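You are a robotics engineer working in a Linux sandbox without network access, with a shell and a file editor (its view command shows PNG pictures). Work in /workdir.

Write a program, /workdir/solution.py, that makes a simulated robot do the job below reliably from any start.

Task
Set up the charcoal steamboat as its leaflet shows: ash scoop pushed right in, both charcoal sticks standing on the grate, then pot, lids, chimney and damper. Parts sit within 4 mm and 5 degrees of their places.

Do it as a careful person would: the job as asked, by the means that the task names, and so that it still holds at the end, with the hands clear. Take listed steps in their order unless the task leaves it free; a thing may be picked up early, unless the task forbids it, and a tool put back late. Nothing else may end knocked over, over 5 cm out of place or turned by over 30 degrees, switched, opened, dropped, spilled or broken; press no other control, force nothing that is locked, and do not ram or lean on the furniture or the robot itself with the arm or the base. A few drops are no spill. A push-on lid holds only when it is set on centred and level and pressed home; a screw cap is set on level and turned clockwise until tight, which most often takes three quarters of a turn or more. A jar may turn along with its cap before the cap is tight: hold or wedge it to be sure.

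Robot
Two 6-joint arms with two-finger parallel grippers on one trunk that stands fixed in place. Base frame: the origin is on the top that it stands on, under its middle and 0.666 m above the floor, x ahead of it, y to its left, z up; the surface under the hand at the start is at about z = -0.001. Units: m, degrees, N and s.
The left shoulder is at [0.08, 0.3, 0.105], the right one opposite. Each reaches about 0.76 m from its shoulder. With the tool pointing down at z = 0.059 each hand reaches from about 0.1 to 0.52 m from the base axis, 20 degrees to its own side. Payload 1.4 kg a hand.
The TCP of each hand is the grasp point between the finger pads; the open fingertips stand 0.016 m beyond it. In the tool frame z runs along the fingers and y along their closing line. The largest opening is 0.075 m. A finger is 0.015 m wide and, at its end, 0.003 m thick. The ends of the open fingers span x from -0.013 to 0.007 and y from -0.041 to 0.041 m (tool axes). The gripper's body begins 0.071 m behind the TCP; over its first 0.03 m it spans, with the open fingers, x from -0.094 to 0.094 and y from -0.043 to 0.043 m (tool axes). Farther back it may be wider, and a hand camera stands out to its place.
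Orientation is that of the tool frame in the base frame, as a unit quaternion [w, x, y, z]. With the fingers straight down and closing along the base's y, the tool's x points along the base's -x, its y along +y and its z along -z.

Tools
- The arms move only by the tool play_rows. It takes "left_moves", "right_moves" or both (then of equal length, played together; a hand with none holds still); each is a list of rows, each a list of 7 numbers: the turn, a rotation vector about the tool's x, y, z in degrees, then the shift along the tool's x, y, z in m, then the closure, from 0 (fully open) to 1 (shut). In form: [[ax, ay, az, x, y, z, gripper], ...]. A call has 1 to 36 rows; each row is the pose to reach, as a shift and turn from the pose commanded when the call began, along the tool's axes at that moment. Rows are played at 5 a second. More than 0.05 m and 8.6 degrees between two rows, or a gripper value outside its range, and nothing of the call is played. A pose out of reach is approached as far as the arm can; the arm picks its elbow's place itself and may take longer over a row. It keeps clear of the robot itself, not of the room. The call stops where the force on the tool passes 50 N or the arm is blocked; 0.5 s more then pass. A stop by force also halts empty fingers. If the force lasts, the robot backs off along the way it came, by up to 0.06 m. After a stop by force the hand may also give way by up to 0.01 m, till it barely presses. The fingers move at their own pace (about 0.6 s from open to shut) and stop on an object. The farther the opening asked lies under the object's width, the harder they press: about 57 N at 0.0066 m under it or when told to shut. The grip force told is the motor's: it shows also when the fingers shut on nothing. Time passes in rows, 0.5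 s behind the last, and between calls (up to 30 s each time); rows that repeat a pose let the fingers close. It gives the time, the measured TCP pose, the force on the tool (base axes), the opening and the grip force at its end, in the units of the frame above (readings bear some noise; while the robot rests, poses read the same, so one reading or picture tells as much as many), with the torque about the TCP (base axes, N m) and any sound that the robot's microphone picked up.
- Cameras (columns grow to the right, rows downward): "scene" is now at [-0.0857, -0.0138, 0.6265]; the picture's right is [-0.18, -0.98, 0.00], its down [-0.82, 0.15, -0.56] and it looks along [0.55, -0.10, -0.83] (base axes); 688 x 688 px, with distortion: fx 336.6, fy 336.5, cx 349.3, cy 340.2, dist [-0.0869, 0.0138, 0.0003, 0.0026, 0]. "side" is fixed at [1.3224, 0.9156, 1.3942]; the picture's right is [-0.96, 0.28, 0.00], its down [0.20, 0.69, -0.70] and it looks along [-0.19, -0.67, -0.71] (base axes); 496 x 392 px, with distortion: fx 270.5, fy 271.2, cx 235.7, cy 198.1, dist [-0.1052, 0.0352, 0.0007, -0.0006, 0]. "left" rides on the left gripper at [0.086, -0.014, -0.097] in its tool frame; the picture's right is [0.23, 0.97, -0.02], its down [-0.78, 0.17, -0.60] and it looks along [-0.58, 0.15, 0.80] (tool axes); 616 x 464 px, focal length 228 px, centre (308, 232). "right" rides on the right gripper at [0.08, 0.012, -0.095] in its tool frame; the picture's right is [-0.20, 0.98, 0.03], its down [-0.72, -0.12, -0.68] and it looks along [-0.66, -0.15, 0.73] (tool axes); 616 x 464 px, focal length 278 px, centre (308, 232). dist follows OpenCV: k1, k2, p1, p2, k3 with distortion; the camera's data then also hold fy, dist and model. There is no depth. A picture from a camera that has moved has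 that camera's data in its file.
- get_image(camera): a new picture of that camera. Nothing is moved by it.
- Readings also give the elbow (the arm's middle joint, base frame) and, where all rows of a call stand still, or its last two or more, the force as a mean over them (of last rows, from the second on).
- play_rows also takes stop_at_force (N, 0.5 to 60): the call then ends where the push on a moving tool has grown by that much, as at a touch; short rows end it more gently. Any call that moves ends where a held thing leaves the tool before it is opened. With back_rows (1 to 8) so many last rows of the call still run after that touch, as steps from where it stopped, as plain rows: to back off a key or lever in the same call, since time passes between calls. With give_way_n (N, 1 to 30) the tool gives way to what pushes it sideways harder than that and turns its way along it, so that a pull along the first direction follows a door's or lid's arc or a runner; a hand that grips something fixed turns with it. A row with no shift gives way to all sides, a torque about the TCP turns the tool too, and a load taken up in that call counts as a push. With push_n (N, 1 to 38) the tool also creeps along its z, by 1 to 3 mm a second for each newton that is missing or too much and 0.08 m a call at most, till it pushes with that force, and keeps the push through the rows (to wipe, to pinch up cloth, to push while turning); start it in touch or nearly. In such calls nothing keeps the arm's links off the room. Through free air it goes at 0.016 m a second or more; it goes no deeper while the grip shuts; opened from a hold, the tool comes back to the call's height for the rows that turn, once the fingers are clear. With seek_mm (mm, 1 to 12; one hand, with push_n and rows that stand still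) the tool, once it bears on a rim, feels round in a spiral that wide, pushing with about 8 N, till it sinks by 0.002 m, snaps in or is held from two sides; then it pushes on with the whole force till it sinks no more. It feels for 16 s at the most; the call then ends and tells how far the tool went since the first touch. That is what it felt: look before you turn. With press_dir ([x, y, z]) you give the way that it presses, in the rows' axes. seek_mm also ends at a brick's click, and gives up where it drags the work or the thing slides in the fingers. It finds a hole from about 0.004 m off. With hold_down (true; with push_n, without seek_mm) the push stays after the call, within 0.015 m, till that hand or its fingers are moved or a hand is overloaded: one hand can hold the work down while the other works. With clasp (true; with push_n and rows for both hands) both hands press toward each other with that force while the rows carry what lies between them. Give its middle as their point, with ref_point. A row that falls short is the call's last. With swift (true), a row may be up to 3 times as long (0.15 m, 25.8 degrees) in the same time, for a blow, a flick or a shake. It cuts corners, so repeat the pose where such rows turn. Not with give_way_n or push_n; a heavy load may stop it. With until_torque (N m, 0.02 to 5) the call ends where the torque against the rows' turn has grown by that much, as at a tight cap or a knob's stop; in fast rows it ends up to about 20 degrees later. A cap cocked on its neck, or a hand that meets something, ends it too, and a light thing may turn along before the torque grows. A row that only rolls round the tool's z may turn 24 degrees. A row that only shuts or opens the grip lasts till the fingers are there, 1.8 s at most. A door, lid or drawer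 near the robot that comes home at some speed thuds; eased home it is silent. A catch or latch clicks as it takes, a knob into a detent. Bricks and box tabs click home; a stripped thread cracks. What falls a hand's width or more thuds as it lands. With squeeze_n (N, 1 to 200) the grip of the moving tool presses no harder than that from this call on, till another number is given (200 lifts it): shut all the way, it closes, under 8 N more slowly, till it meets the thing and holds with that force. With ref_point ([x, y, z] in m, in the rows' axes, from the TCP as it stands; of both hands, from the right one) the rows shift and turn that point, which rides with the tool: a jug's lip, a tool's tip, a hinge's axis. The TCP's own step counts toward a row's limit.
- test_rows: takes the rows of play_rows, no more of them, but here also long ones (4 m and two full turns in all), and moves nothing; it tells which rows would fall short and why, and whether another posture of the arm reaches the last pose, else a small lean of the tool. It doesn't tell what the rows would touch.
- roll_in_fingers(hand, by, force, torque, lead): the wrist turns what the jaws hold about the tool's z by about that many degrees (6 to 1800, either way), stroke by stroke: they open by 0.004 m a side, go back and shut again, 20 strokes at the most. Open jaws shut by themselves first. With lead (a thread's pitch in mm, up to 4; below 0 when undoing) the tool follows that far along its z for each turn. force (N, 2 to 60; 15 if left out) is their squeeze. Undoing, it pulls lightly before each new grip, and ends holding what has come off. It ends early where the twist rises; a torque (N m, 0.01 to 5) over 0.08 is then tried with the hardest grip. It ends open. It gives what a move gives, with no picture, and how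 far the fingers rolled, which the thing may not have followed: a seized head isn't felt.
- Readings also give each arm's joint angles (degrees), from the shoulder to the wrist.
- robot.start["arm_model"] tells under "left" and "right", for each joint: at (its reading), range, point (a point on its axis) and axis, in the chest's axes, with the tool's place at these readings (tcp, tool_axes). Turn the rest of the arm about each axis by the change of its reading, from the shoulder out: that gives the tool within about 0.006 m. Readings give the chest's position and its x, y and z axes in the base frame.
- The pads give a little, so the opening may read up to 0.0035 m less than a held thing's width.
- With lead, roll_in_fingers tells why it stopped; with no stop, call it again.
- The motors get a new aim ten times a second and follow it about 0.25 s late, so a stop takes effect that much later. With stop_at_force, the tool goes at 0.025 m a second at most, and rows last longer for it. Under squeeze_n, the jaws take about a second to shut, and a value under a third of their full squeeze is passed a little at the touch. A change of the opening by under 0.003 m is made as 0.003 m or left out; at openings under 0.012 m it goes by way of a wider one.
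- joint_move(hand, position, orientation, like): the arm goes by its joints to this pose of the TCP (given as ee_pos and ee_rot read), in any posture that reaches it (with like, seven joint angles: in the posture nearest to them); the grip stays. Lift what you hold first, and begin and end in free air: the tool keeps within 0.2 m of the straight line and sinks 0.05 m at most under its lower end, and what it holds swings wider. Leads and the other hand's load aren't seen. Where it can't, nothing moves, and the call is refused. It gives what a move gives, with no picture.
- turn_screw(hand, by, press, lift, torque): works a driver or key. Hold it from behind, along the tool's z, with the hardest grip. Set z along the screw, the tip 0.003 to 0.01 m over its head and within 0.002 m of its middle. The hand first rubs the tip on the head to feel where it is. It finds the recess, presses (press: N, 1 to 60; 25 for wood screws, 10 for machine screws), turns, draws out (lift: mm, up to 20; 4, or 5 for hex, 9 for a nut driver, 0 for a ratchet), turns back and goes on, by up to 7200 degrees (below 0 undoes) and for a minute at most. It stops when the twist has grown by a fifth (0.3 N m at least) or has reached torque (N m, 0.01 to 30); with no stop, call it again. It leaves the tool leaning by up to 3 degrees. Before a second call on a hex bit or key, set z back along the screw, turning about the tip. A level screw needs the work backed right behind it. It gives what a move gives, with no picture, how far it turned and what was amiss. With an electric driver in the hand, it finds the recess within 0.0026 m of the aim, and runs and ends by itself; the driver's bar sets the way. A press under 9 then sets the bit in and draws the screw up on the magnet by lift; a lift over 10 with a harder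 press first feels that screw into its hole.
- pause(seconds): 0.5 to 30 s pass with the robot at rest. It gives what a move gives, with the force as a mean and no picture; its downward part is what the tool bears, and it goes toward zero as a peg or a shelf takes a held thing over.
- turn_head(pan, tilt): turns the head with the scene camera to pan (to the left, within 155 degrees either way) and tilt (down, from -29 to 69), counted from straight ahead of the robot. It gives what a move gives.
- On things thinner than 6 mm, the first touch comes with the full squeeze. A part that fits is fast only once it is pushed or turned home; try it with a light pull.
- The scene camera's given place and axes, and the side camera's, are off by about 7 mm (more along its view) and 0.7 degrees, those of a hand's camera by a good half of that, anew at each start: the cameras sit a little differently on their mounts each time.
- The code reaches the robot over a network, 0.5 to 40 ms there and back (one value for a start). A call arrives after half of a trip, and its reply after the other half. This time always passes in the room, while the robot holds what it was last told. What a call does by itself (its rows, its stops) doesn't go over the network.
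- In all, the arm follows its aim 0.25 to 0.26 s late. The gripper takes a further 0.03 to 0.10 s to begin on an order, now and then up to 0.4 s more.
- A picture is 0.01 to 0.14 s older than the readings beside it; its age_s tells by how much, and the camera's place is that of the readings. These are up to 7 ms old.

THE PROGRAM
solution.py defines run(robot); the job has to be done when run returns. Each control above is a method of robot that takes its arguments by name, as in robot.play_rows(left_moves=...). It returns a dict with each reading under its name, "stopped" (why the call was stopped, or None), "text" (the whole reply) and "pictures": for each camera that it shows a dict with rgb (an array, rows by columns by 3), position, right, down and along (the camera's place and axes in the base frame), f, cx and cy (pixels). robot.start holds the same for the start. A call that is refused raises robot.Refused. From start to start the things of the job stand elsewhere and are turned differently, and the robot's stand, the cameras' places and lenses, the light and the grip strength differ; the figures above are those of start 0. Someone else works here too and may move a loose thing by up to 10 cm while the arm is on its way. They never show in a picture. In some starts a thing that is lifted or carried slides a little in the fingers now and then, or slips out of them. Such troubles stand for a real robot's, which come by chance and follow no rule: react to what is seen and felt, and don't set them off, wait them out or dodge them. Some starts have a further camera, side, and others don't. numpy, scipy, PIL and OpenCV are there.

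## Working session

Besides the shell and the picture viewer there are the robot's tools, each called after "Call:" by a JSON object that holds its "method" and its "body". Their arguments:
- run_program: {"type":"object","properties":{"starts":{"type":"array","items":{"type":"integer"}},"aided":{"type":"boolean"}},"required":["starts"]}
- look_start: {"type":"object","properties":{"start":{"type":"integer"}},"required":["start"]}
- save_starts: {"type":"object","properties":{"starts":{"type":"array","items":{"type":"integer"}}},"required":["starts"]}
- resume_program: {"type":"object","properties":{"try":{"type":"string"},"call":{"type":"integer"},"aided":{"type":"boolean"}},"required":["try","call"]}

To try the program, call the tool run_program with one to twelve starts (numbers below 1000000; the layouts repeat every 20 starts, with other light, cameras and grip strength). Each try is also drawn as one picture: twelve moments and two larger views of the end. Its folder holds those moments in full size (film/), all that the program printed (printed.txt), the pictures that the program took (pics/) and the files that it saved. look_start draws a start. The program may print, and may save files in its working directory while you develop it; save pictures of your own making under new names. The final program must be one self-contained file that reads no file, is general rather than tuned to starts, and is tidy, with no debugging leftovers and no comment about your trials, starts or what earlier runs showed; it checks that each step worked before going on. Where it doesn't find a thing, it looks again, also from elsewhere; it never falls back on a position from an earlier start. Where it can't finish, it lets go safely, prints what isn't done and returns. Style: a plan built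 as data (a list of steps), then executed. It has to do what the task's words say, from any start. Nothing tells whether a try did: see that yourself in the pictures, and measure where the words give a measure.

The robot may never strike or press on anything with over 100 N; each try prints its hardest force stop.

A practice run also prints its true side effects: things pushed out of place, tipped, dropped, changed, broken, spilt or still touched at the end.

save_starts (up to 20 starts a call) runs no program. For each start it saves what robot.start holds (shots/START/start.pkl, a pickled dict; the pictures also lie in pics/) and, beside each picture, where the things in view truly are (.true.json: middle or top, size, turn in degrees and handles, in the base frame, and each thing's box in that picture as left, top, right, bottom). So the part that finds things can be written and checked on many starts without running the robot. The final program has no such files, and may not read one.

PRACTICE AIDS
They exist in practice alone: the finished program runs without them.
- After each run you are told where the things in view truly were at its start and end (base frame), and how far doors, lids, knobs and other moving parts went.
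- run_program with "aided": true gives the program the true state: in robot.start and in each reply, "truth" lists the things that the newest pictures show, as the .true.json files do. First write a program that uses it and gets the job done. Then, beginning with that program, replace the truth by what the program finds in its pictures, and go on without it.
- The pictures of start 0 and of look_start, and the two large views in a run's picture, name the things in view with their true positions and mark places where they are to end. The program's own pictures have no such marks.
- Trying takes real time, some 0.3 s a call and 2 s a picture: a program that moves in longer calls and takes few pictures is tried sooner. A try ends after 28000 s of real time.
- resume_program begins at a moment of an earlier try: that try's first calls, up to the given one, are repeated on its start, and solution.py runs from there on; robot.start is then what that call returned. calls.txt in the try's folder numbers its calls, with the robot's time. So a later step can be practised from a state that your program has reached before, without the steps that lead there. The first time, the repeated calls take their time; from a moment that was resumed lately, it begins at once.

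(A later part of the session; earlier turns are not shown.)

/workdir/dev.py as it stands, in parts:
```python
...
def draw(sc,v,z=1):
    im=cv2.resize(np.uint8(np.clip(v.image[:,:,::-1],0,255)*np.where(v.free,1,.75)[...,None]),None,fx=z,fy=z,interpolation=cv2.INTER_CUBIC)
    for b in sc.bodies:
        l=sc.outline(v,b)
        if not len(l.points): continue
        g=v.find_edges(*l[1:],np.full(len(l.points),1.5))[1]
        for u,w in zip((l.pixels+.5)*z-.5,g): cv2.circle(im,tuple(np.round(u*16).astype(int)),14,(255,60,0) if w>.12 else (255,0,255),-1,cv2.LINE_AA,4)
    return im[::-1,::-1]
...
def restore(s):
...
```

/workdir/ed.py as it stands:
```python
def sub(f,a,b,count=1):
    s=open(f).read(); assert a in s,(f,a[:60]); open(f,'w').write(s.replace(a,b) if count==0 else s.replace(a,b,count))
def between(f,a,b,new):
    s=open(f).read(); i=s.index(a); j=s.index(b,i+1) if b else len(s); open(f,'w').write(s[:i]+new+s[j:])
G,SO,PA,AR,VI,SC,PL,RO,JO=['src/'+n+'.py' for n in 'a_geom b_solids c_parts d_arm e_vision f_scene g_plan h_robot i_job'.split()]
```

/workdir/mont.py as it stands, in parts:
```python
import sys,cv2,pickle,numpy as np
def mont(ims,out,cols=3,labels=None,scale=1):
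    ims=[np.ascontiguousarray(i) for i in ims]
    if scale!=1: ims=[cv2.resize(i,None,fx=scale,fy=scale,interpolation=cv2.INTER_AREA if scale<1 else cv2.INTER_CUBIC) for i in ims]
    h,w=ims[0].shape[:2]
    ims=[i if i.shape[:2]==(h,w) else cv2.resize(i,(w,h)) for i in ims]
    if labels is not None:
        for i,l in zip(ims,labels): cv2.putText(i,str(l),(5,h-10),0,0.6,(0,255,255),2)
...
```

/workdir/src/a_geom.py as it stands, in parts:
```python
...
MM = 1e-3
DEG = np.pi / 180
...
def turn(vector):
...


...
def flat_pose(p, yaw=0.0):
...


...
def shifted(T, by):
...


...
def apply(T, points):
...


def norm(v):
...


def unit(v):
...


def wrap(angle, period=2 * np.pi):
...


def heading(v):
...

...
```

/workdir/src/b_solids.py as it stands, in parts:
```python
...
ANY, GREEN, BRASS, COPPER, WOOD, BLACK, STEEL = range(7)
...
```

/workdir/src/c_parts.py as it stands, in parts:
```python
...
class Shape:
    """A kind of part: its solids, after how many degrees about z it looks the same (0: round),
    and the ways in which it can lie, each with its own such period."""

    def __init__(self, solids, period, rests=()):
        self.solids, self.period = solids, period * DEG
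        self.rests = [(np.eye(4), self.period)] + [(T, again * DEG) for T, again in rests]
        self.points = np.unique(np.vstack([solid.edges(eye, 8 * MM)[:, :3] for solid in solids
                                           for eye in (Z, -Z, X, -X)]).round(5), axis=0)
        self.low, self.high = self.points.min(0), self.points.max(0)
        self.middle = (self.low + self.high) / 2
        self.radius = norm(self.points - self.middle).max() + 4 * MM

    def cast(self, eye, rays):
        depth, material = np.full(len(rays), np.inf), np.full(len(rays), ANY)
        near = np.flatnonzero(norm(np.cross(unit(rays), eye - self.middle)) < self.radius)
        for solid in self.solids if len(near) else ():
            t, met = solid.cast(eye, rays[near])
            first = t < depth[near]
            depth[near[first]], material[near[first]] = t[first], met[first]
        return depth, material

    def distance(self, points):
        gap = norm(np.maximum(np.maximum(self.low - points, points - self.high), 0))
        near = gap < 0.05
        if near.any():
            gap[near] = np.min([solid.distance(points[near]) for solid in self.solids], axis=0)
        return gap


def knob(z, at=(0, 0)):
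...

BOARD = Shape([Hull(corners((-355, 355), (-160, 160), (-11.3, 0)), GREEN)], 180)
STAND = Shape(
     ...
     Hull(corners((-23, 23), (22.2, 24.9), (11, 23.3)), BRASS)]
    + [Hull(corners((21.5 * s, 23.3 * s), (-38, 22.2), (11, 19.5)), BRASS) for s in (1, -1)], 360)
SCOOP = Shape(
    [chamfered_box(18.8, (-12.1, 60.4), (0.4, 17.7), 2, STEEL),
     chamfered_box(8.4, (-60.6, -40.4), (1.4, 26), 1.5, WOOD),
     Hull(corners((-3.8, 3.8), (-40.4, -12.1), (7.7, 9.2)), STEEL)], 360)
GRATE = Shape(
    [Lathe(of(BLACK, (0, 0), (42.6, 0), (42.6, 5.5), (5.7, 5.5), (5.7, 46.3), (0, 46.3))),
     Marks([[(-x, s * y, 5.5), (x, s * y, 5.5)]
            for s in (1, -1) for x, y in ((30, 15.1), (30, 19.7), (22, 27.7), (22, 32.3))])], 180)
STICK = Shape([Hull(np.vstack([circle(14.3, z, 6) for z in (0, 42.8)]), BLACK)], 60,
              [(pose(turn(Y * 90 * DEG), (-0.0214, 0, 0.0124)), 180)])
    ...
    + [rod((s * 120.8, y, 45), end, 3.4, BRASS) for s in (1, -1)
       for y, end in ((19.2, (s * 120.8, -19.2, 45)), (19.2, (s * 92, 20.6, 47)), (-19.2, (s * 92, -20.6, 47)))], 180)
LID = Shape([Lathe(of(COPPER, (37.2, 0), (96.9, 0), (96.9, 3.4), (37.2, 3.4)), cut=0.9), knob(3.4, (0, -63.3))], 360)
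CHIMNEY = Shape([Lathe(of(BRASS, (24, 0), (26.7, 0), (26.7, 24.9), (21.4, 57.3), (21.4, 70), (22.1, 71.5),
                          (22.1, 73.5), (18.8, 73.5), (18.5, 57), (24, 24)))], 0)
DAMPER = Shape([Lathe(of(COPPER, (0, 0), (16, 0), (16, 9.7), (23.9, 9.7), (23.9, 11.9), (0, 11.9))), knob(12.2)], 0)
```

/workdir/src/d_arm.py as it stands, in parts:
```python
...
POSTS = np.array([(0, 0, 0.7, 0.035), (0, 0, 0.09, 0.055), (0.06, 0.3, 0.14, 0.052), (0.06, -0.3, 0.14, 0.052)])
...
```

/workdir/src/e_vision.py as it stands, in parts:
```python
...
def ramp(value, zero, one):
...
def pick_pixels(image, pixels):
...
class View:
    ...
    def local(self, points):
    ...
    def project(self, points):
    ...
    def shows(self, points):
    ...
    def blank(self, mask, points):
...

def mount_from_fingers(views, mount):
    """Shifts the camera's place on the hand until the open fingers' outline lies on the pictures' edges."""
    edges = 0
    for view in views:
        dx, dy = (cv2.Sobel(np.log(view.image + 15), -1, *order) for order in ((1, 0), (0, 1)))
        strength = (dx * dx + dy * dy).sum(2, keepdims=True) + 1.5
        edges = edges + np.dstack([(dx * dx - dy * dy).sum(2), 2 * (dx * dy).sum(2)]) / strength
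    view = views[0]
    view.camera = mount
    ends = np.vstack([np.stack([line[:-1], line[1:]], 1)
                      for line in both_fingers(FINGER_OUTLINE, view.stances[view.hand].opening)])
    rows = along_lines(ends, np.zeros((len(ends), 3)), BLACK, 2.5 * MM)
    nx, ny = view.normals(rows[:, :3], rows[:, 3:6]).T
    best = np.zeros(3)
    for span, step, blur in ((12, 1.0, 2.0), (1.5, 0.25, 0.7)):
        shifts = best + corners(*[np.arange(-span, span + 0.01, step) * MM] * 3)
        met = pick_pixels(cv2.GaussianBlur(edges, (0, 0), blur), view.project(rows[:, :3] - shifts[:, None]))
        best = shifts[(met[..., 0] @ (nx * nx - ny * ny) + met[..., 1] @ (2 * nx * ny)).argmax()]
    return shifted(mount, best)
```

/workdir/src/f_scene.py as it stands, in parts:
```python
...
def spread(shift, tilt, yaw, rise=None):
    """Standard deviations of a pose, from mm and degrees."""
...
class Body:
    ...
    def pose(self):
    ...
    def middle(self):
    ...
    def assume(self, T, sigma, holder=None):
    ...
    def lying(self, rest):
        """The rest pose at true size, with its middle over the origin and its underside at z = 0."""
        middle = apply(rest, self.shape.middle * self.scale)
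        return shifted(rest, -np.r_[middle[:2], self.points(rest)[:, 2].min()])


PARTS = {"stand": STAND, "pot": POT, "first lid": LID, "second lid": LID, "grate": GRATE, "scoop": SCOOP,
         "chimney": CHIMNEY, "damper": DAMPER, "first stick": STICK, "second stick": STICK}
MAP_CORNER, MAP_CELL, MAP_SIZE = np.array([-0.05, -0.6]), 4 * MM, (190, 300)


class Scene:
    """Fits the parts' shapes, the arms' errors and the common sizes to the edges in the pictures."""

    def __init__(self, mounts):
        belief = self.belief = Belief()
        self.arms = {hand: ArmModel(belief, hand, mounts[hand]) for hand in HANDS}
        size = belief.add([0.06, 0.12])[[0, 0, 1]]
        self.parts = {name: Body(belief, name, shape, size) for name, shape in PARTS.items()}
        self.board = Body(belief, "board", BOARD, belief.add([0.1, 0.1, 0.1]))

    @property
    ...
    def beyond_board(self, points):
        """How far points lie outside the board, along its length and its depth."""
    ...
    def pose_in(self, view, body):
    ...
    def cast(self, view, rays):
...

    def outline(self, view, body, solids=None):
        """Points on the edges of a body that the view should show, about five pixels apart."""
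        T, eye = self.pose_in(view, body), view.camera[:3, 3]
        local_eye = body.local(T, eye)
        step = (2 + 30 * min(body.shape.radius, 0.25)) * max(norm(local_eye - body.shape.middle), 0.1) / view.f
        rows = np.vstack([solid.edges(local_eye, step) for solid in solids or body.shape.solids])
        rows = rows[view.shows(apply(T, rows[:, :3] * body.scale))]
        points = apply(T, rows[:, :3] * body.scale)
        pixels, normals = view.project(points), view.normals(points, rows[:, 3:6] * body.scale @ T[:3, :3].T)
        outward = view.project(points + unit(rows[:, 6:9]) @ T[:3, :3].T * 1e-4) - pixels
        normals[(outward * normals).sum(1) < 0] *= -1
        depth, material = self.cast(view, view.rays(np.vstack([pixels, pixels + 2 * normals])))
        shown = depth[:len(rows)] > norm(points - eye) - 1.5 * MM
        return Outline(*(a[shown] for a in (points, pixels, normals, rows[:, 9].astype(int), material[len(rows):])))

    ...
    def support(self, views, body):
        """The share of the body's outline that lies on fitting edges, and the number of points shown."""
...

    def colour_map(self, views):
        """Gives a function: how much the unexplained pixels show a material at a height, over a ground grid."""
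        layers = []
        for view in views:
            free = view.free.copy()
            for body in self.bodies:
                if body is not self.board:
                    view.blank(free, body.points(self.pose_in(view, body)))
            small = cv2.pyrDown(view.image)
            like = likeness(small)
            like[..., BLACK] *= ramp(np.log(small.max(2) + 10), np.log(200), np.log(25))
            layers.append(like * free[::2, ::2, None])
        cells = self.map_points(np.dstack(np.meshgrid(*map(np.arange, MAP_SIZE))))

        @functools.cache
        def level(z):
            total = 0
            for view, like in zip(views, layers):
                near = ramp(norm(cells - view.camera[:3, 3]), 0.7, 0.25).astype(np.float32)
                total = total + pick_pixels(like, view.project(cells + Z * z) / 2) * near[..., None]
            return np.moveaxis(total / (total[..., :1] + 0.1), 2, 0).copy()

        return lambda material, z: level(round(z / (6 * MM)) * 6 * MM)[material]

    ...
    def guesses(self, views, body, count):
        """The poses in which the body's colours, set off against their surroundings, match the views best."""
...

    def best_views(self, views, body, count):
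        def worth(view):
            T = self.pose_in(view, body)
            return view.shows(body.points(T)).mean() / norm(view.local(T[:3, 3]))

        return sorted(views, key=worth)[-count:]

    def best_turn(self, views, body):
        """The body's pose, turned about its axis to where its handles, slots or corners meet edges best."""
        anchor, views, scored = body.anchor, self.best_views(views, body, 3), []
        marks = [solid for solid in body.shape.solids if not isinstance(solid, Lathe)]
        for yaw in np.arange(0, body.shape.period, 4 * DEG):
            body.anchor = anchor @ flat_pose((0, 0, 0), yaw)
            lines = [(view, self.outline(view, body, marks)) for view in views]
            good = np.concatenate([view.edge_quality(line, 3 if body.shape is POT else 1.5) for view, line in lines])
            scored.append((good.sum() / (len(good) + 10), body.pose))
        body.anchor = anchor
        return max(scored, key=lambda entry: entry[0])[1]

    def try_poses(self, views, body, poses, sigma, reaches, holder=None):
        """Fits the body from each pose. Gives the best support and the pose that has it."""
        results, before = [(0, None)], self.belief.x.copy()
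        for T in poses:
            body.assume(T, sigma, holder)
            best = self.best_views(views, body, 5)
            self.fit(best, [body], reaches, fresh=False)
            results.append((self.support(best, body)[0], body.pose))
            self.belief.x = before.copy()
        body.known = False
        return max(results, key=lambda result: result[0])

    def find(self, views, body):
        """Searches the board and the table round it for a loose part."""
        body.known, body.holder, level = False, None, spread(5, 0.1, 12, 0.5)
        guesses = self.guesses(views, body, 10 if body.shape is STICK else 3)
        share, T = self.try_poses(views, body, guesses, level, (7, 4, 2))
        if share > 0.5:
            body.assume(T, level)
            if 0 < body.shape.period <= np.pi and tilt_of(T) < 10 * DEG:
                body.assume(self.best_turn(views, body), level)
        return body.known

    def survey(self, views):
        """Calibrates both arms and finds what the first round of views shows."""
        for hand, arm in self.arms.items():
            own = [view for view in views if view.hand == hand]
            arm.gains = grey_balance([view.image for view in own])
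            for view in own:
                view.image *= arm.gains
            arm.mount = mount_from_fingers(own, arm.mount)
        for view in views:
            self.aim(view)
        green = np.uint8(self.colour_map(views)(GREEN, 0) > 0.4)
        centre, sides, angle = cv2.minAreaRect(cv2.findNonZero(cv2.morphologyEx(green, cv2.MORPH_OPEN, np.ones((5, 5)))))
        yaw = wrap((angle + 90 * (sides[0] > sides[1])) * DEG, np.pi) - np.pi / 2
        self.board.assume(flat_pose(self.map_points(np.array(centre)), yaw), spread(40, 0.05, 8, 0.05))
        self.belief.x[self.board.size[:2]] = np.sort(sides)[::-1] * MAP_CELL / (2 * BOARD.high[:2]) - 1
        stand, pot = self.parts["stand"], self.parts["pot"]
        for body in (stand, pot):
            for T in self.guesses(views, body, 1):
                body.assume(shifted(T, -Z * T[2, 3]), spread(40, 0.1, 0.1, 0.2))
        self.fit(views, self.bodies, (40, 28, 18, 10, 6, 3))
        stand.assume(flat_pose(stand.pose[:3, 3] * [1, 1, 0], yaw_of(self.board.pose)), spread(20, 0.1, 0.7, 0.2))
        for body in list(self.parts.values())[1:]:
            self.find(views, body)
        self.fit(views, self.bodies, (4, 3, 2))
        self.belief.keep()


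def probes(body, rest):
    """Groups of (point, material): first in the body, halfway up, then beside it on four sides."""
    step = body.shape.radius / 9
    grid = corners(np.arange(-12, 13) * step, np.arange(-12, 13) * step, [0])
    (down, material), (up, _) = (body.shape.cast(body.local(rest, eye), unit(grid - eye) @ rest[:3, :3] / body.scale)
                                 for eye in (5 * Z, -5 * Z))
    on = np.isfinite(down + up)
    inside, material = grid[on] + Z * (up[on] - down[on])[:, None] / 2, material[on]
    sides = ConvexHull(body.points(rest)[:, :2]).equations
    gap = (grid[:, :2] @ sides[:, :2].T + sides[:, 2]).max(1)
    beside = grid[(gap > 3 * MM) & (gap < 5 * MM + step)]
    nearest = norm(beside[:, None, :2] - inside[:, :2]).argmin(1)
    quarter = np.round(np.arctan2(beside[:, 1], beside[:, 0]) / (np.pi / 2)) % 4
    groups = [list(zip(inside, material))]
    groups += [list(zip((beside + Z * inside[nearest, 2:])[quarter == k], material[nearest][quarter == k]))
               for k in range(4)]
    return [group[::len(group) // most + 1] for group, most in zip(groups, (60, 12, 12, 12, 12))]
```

View /workdir/v/a.png

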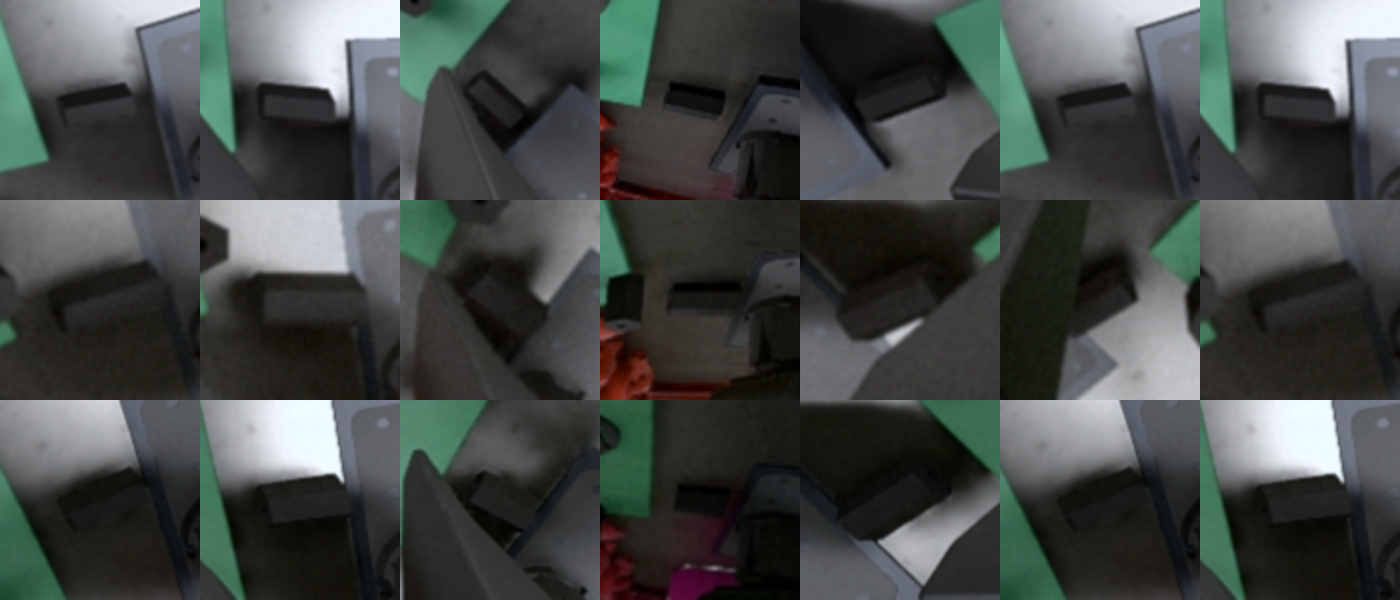

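```bash
cd /workdir && python - <<'E'
from ed import *
between(SC,'\n\ndef probes',None,'')
between(SC,'    def colour_map','    def best_views','''    def guesses(self, plan, body, on_board):
        """Poses in which the body's level edges lie best along those in the plan, where its colour shows."""
        shape, found = body.shape, []
        beyond = self.beyond_board(plan.cells).max(2)
        off_posts = norm(plan.cells[..., None, :2] - POSTS[:, :2]).min(2) > 0.06
        ground, allowed = (0, beyond < 0.01) if on_board else (self.table_height, (beyond > 0) & (beyond < 0.2) & off_posts)
        for rest, period in shape.rests:
            rest = body.lying(rest)
            spot = apply(rest, shape.spot * body.scale)
            rest = shifted(rest, np.r_[-spot[:2], ground])
            chosen = np.flatnonzero(allowed & (plan.colours(ground + spot[2])[..., shape.colour] > 0.35))
            points, tangents = body.level_edges(rest)
            best, yaws = np.zeros(allowed.size, np.float32), np.zeros(allowed.size)
            for yaw in np.arange(0, period + 1e-3, max(3 * DEG, 3.5 * MM / shape.radius)):
                score = plan.agreement(chosen, points @ turn(Z * yaw).T, tangents @ turn(Z * yaw).T)
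                better = score > best[chosen]
                best[chosen[better]], yaws[chosen[better]] = score[better], yaw
            peaks = (best == cv2.dilate(best.reshape(allowed.shape), np.ones((7, 7))).ravel()) & (best > 0.03)
            found += sorted(((best[i], flat_pose(plan.cells.reshape(-1, 3)[i], yaws[i]) @ rest)
                             for i in np.flatnonzero(peaks)), key=lambda guess: guess[0])[-3:]
        return [T for _, T in found]

''')
between(SC,'    def best_turn','    def try_poses','')
sub(SC,'def outline(self, view, body, solids=None):','def outline(self, view, body):')
sub(SC,'in solids or body','in body')
between(SC,'    def find(','    def survey','''    def plan(self, views):
        """The views without what is already known in them."""
        masks = [view.free.copy() for view in views]
        for (view, mask), body in itertools.product(zip(views, masks), self.parts.values()):
            if body.known:
                view.blank(mask, body.points(self.pose_in(view, body)))
        return GroundPlan(views, masks)

    def find(self, views, body):
        """Searches the board, then the table round it, for a loose part."""
        body.known, body.holder, level = False, None, spread(4, 0.1, 8, 0.5)
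        plan = self.plan(views)
        for on_board in (True, False):
            share, T = self.try_poses(views, body, self.guesses(plan, body, on_board), level, (4, 3, 2))
            if share > 0.45:
                body.assume(T, level)
                break
        return body.known

''')
between(SC,"        green = np.uint8(self.colour_map","        self.fit(views, self.bodies, (40",'''        plan = self.plan(views)
        green = cv2.morphologyEx(np.uint8(plan.colours(0)[..., GREEN] > 0.4), cv2.MORPH_OPEN, np.ones((11, 11)))
        centre, sides, angle = cv2.minAreaRect(np.float32(plan.cells[green > 0, :2]))
        yaw = wrap((angle + 90 * (sides[0] > sides[1])) * DEG, np.pi) - np.pi / 2
        self.board.assume(flat_pose((*centre, 0), yaw), spread(40, 0.05, 8, 0.05))
        self.belief.x[self.board.size[:2]] = np.sort(sides)[::-1] / (2 * BOARD.high[:2]) - 1
        stand = self.parts["stand"]
        for body in (stand, self.parts["pot"]):
            blob = cv2.blur(plan.colours(0.03)[..., body.shape.colour], (70, 70))
            blob *= self.beyond_board(plan.cells).max(2) < 0
            body.assume(pose(p=plan.cells.reshape(-1, 3)[blob.argmax()]), spread(40, 0.1, 0.1, 0.2))
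''')
between(SC,'MAP_CORNER, MAP_CELL','\n\nclass Scene','')
sub(SC,'''        return shifted(rest, -np.r_[middle[:2], self.points(rest)[:, 2].min()])
''','''        return shifted(rest, -np.r_[middle[:2], self.points(rest)[:, 2].min()])

    def level_edges(self, T):
        """Points and tangents of the level edges that show from above."""
        eye = self.local(T, T[:3, 3] + 2 * Z)
        rows = np.vstack([solid.edges(eye, self.shape.radius / 6) for solid in self.shape.solids])
        rows = rows[self.shape.cast(eye, unit(rows[:, :3] - eye))[0] > norm(rows[:, :3] - eye) - MM]
        points, tangents = apply(T, rows[:, :3] * self.scale), unit(rows[:, 3:6]) @ T[:3, :3].T
        level = np.abs(tangents[:, 2]) < 0.3
        return points[level], tangents[level]
''')
sub(VI,'''

def mount_from_fingers(views, mount):''','''

def edge_field(image, faint):
    """For each pixel a complex number: its angle is twice the edge normal's, its size up to 1 for a clear edge."""
    dx, dy = (cv2.Sobel(np.log(image + 15), -1, *order) for order in ((1, 0), (0, 1)))
    xx, yy, xy = (product @ np.ones(3, np.float32) for product in (dx * dx, dy * dy, dx * dy))
    return (xx - yy + 2j * xy) / (xx + yy + faint)


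class GroundPlan:
    """Several views laid over each other on level planes, as if seen from above."""
    CELL = 2 * MM
    cells = np.dstack(np.meshgrid(np.arange(-0.06, 0.72, CELL), np.arange(-0.6, 0.6, CELL), 0.0))

    def __init__(self, views, masks):
        self.views, self.masks = views, masks
        self.edges = functools.cache(lambda level: self.merged(level * 2 * MM, lambda image: edge_field(image, 0.6)))

    def merged(self, z, feature):
        total, weights = None, np.full(self.cells.shape[:2], 0.1, np.float32)
        for view, mask in zip(self.views, self.masks):
            pixels = view.project(self.cells + Z * z)
            weight = cv2.erode(pick_pixels(mask, pixels), None)
            x, y, width, height = cv2.boundingRect(weight)
            box = np.s_[y:y + max(height, 3), x:x + max(width, 3)]
            weight = weight[box] * np.float32(ramp(norm(self.cells[box] - view.camera[:3, 3]), 0.7, 0.25))
            seen = feature(pick_pixels(view.image, pixels[box])).reshape(weight.shape + (-1,))
            total = np.zeros(weights.shape + seen.shape[2:], seen.dtype) if total is None else total
            total[box] += seen * weight[..., None]
            weights[box] += weight
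        return total / weights[..., None]

    def colours(self, z):
        return self.merged(z, likeness)

    def agreement(self, chosen, points, tangents):
        """For each chosen cell (flat index): how well edges at these offsets from it are borne out."""
        score = np.zeros(len(chosen), np.float32)
        for (x, y, z), tangent in zip(np.round(points / self.CELL).astype(int), tangents):
            met = self.edges(z).take(chosen + x + y * self.cells.shape[1], mode="clip")
            score -= (met * np.complex64(np.exp(-2j * heading(tangent)))).real
        return score / len(points)


def mount_from_fingers(views, mount):''')
between(VI,'    edges = 0\n','    view = views[0]','''    edges = sum(edge_field(view.image, 1.5) for view in views)
    edges = np.dstack([edges.real, edges.imag])
''')
sub(PA,'''    and the ways in which it can lie, each with its own such period."""

    def __init__(self, solids, period, rests=()):
        self.solids, self.period = solids, period * DEG''','''    a spot in it and the colour by which it is found, and other ways in which it can lie, with their periods."""

    def __init__(self, solids, period, spot, colour, rests=()):
        self.solids, self.period, self.spot, self.colour = solids, period * DEG, np.array(spot) * MM, colour''')
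sub(PA,'GREEN)], 180)','GREEN)], 180, (0, 0, 0), GREEN)')
sub(PA,'for s in (1, -1)], 360)','for s in (1, -1)],\n    360, (0, 0, 30), BRASS)')
sub(PA,'STEEL)], 360)','STEEL)],\n    360, (0, -50.5, 16), WOOD)')
sub(PA,'(22, 32.3))])], 180)','(22, 32.3))])],\n    180, (0, 0, 5), BLACK)')
sub(PA,'BLACK)], 60,','BLACK)], 60, (0, 0, 21.4), BLACK,')
sub(PA,'-20.6, 47)))], 180)','-20.6, 47)))],\n    180, (0, 0, 60), COPPER)')
sub(PA,'(0, -63.3))], 360)','(0, -63.3))],\n            360, (0, -63.3, 3), COPPER)')
sub(PA,'(24, 24)))], 0)','(24, 24)))], 0, (0, 0, 35), BRASS)')
sub(PA,'knob(12.2)], 0)','knob(12.2)],\n               0, (0, 0, 26), WOOD)')
E
python t9.py 2>&1 | sort | cut -c1-330
```

```text
20 19s scale err% [0.28 0.87] med [1.09 0.29 0.28] sup 9 8 10 10 10 9 9 8 9 9 MISSING [] BAD {'second lid': [2.3, -0.5, 0.3, 0.0], 'second stick': [2.1, -0.5, 0.2, 0.0]}
21 19s scale err% [0.19 0.46] med [1.36 0.19 0.18] sup 8 6 9 9 10 8 9 7 9 9 MISSING [] BAD {'first lid': [1.8, 0.0, 0.2, 0.1]}
22 19s scale err% [0.25 0.78] med [1.13 0.33 0.21] sup 9 8 10 9 10 9 9 8 10 10 MISSING [] BAD {}
23 18s scale err% [0.05 0.46] med [0.6  0.18 0.25] sup 9 6 8 7 10 8 9 8 9 9 MISSING [] BAD {}
24 21s scale err% [-0.26 -0.21] med [0.35 0.29 0.27] sup 9 8 10 10 10 9 9 9 9 7 MISSING [] BAD {}
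25 20s scale err% [-0.34 -0.06] med [0.64 0.33 0.19] sup 10 8 10 9 10 8 9 9 10 9 MISSING [] BAD {'pot': [0.6, 0.3, 61.8, 0.2]}
26 20s scale err% [0.02 0.62] med [0.83 0.3  0.2 ] sup 9 8 10 10 10 9 10 9 9 9 MISSING [] BAD {}
27 20s scale err% [-0.16  0.42] med [0.47 0.27 0.35] sup 9 8 10 10 10 8 9 8 9 9 MISSING [] BAD {}
28 18s scale err% [0.09 0.1 ] med [1.09 0.18 0.15] sup 9 8 10 9 10 8 9 9 10 9 MISSING [] BAD {'first lid': [2.3, -0.8, 0.1, 0.2], 'second lid': [2.4, -0.6, 0.2, 0.1]}
29 20s scale err% [-0.38 -0.16] med [0.55 0.35 0.12] sup 8 7 10 9 10 9 9 8 9 7 MISSING [] BAD {}
30 18s scale err% [-0.27 -0.11] med [0.69 0.3  0.11] sup 9 8 10 10 10 9 9 9 9 4 MISSING [] BAD {'second stick': [628.5, 2.9, -19.6, 90.0]}
31 21s scale err% [-0.25 -0.25] med [0.5  0.3  0.06] sup 8 7 9 9 10 9 9 7 10 9 MISSING [] BAD {}
32 20s scale err% [-0.16 -0.16] med [0.51 0.3  0.13] sup 9 8 10 10 10 9 9 9 10 9 MISSING [] BAD {}
33 20s scale err% [0.02 0.46] med [0.75 0.27 0.17] sup 9 8 10 10 10 9 9 8 9 9 MISSING [] BAD {}
34 19s scale err% [-0.28 -0.11] med [0.39 0.17 0.09] sup 9 9 10 10 10 9 9 8 10 9 MISSING [] BAD {}
35 19s scale err% [-0.09  0.58] med [0.74 0.37 0.44] sup 9 7 10 9 10 8 9 8 9 9 MISSING [] BAD {'pot': [0.8, -0.5, 68.4, 0.2], 'first lid': [1.7, -0.4, -0.5, 0.1], 'second lid': [1.7, -0.4, -0.5, 0.1]}
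36 20s scale err% [0.03 0.77] med [1.38 0.17 0.19] sup 9 8 9 10 10 9 9 8 10 9 MISSING [] BAD {'first lid': [2.5, -0.1, 0.2, 0.1], 'second lid': [1.7, -0.0, 0.0, 0.0], 'first stick': [1.8, 0.4, 0.2, 0.0], 'second stick': [2.1, -0.1, 0.2, 0.1]}
37 21s scale err% [-0.16  0.21] med [0.48 0.32 0.33] sup 9 8 10 10 10 9 9 8 10 9 MISSING [] BAD {}
38 20s scale err% [0.16 0.38] med [0.85 0.32 0.14] sup 9 8 10 10 10 9 9 9 9 7 MISSING [] BAD {'first lid': [2.3, -0.2, -0.3, 0.1]}
39 21s scale err% [-0.04  0.32] med [0.75 0.16 0.28] sup 8 8 9 9 10 9 9 8 10 9 MISSING [] BAD {}
```

```bash
cd /workdir && python - <<'E'
from ed import *
sub(SC,"        return [T for _, T in found]","""        found.sort(key=lambda guess: -guess[0])
        return [T for score, T in found if score > 0.6 * found[0][0]]""")
sub(SC,"results.append((self.support(best, body)[0], body.pose))","results.append((self.support(best, body)[0] - 0.04 * (len(results) > 1), body.pose))")
between(SC,"        plan = self.plan(views)\n        for on_board","    def survey",'''        plan, needed, best = self.plan(views), 0.5, None
        for on_board in (True, False):
            if needed < 0.72:
                share, T = self.try_poses(views, body, self.guesses(plan, body, on_board), level, (4, 3, 2))
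                needed, best = (share, T) if share > needed else (needed, best)
        if best is not None:
            body.assume(best, level)
        return body.known

''')
E
python t9.py 25 35 30 21 2>&1 | sort | cut -c1-330; cat > t7.py <<'E'
from dev import *
ims=[]
for s in (21,23):
    sc,views=restore(s)
    for n in ('pot','damper'):
      for v in sc.best_views(views,sc.parts[n],4)[-(3 if n=='pot' else 1):]:
        u=(np.array([615,463])-v.project(sc.parts[n].middle))*2; ims.append(cv2.getRectSubPix(np.ascontiguousarray(draw(sc,v,2)),(480,480),tuple(u)))
mont(ims,'v/a.png',4)
E
python t7.py
```

```text
21 21s scale err% [0.19 0.46] med [1.36 0.19 0.18] sup 8 6 9 9 10 8 9 7 9 9 MISSING [] BAD {'first lid': [1.8, 0.0, 0.2, 0.1]}
25 18s scale err% [-0.34 -0.06] med [0.64 0.33 0.19] sup 10 8 10 9 10 8 9 9 10 9 MISSING [] BAD {'pot': [0.6, 0.3, 61.8, 0.2]}
30 18s scale err% [-0.26 -0.13] med [0.63 0.15 0.11] sup 9 8 10 10 10 9 9 9 9 9 MISSING [] BAD {}
35 20s scale err% [-0.09  0.58] med [0.74 0.37 0.44] sup 9 7 10 9 10 8 9 8 9 9 MISSING [] BAD {'pot': [0.8, -0.5, 68.4, 0.2], 'first lid': [1.7, -0.4, -0.5, 0.1], 'second lid': [1.7, -0.4, -0.5, 0.1]}
```

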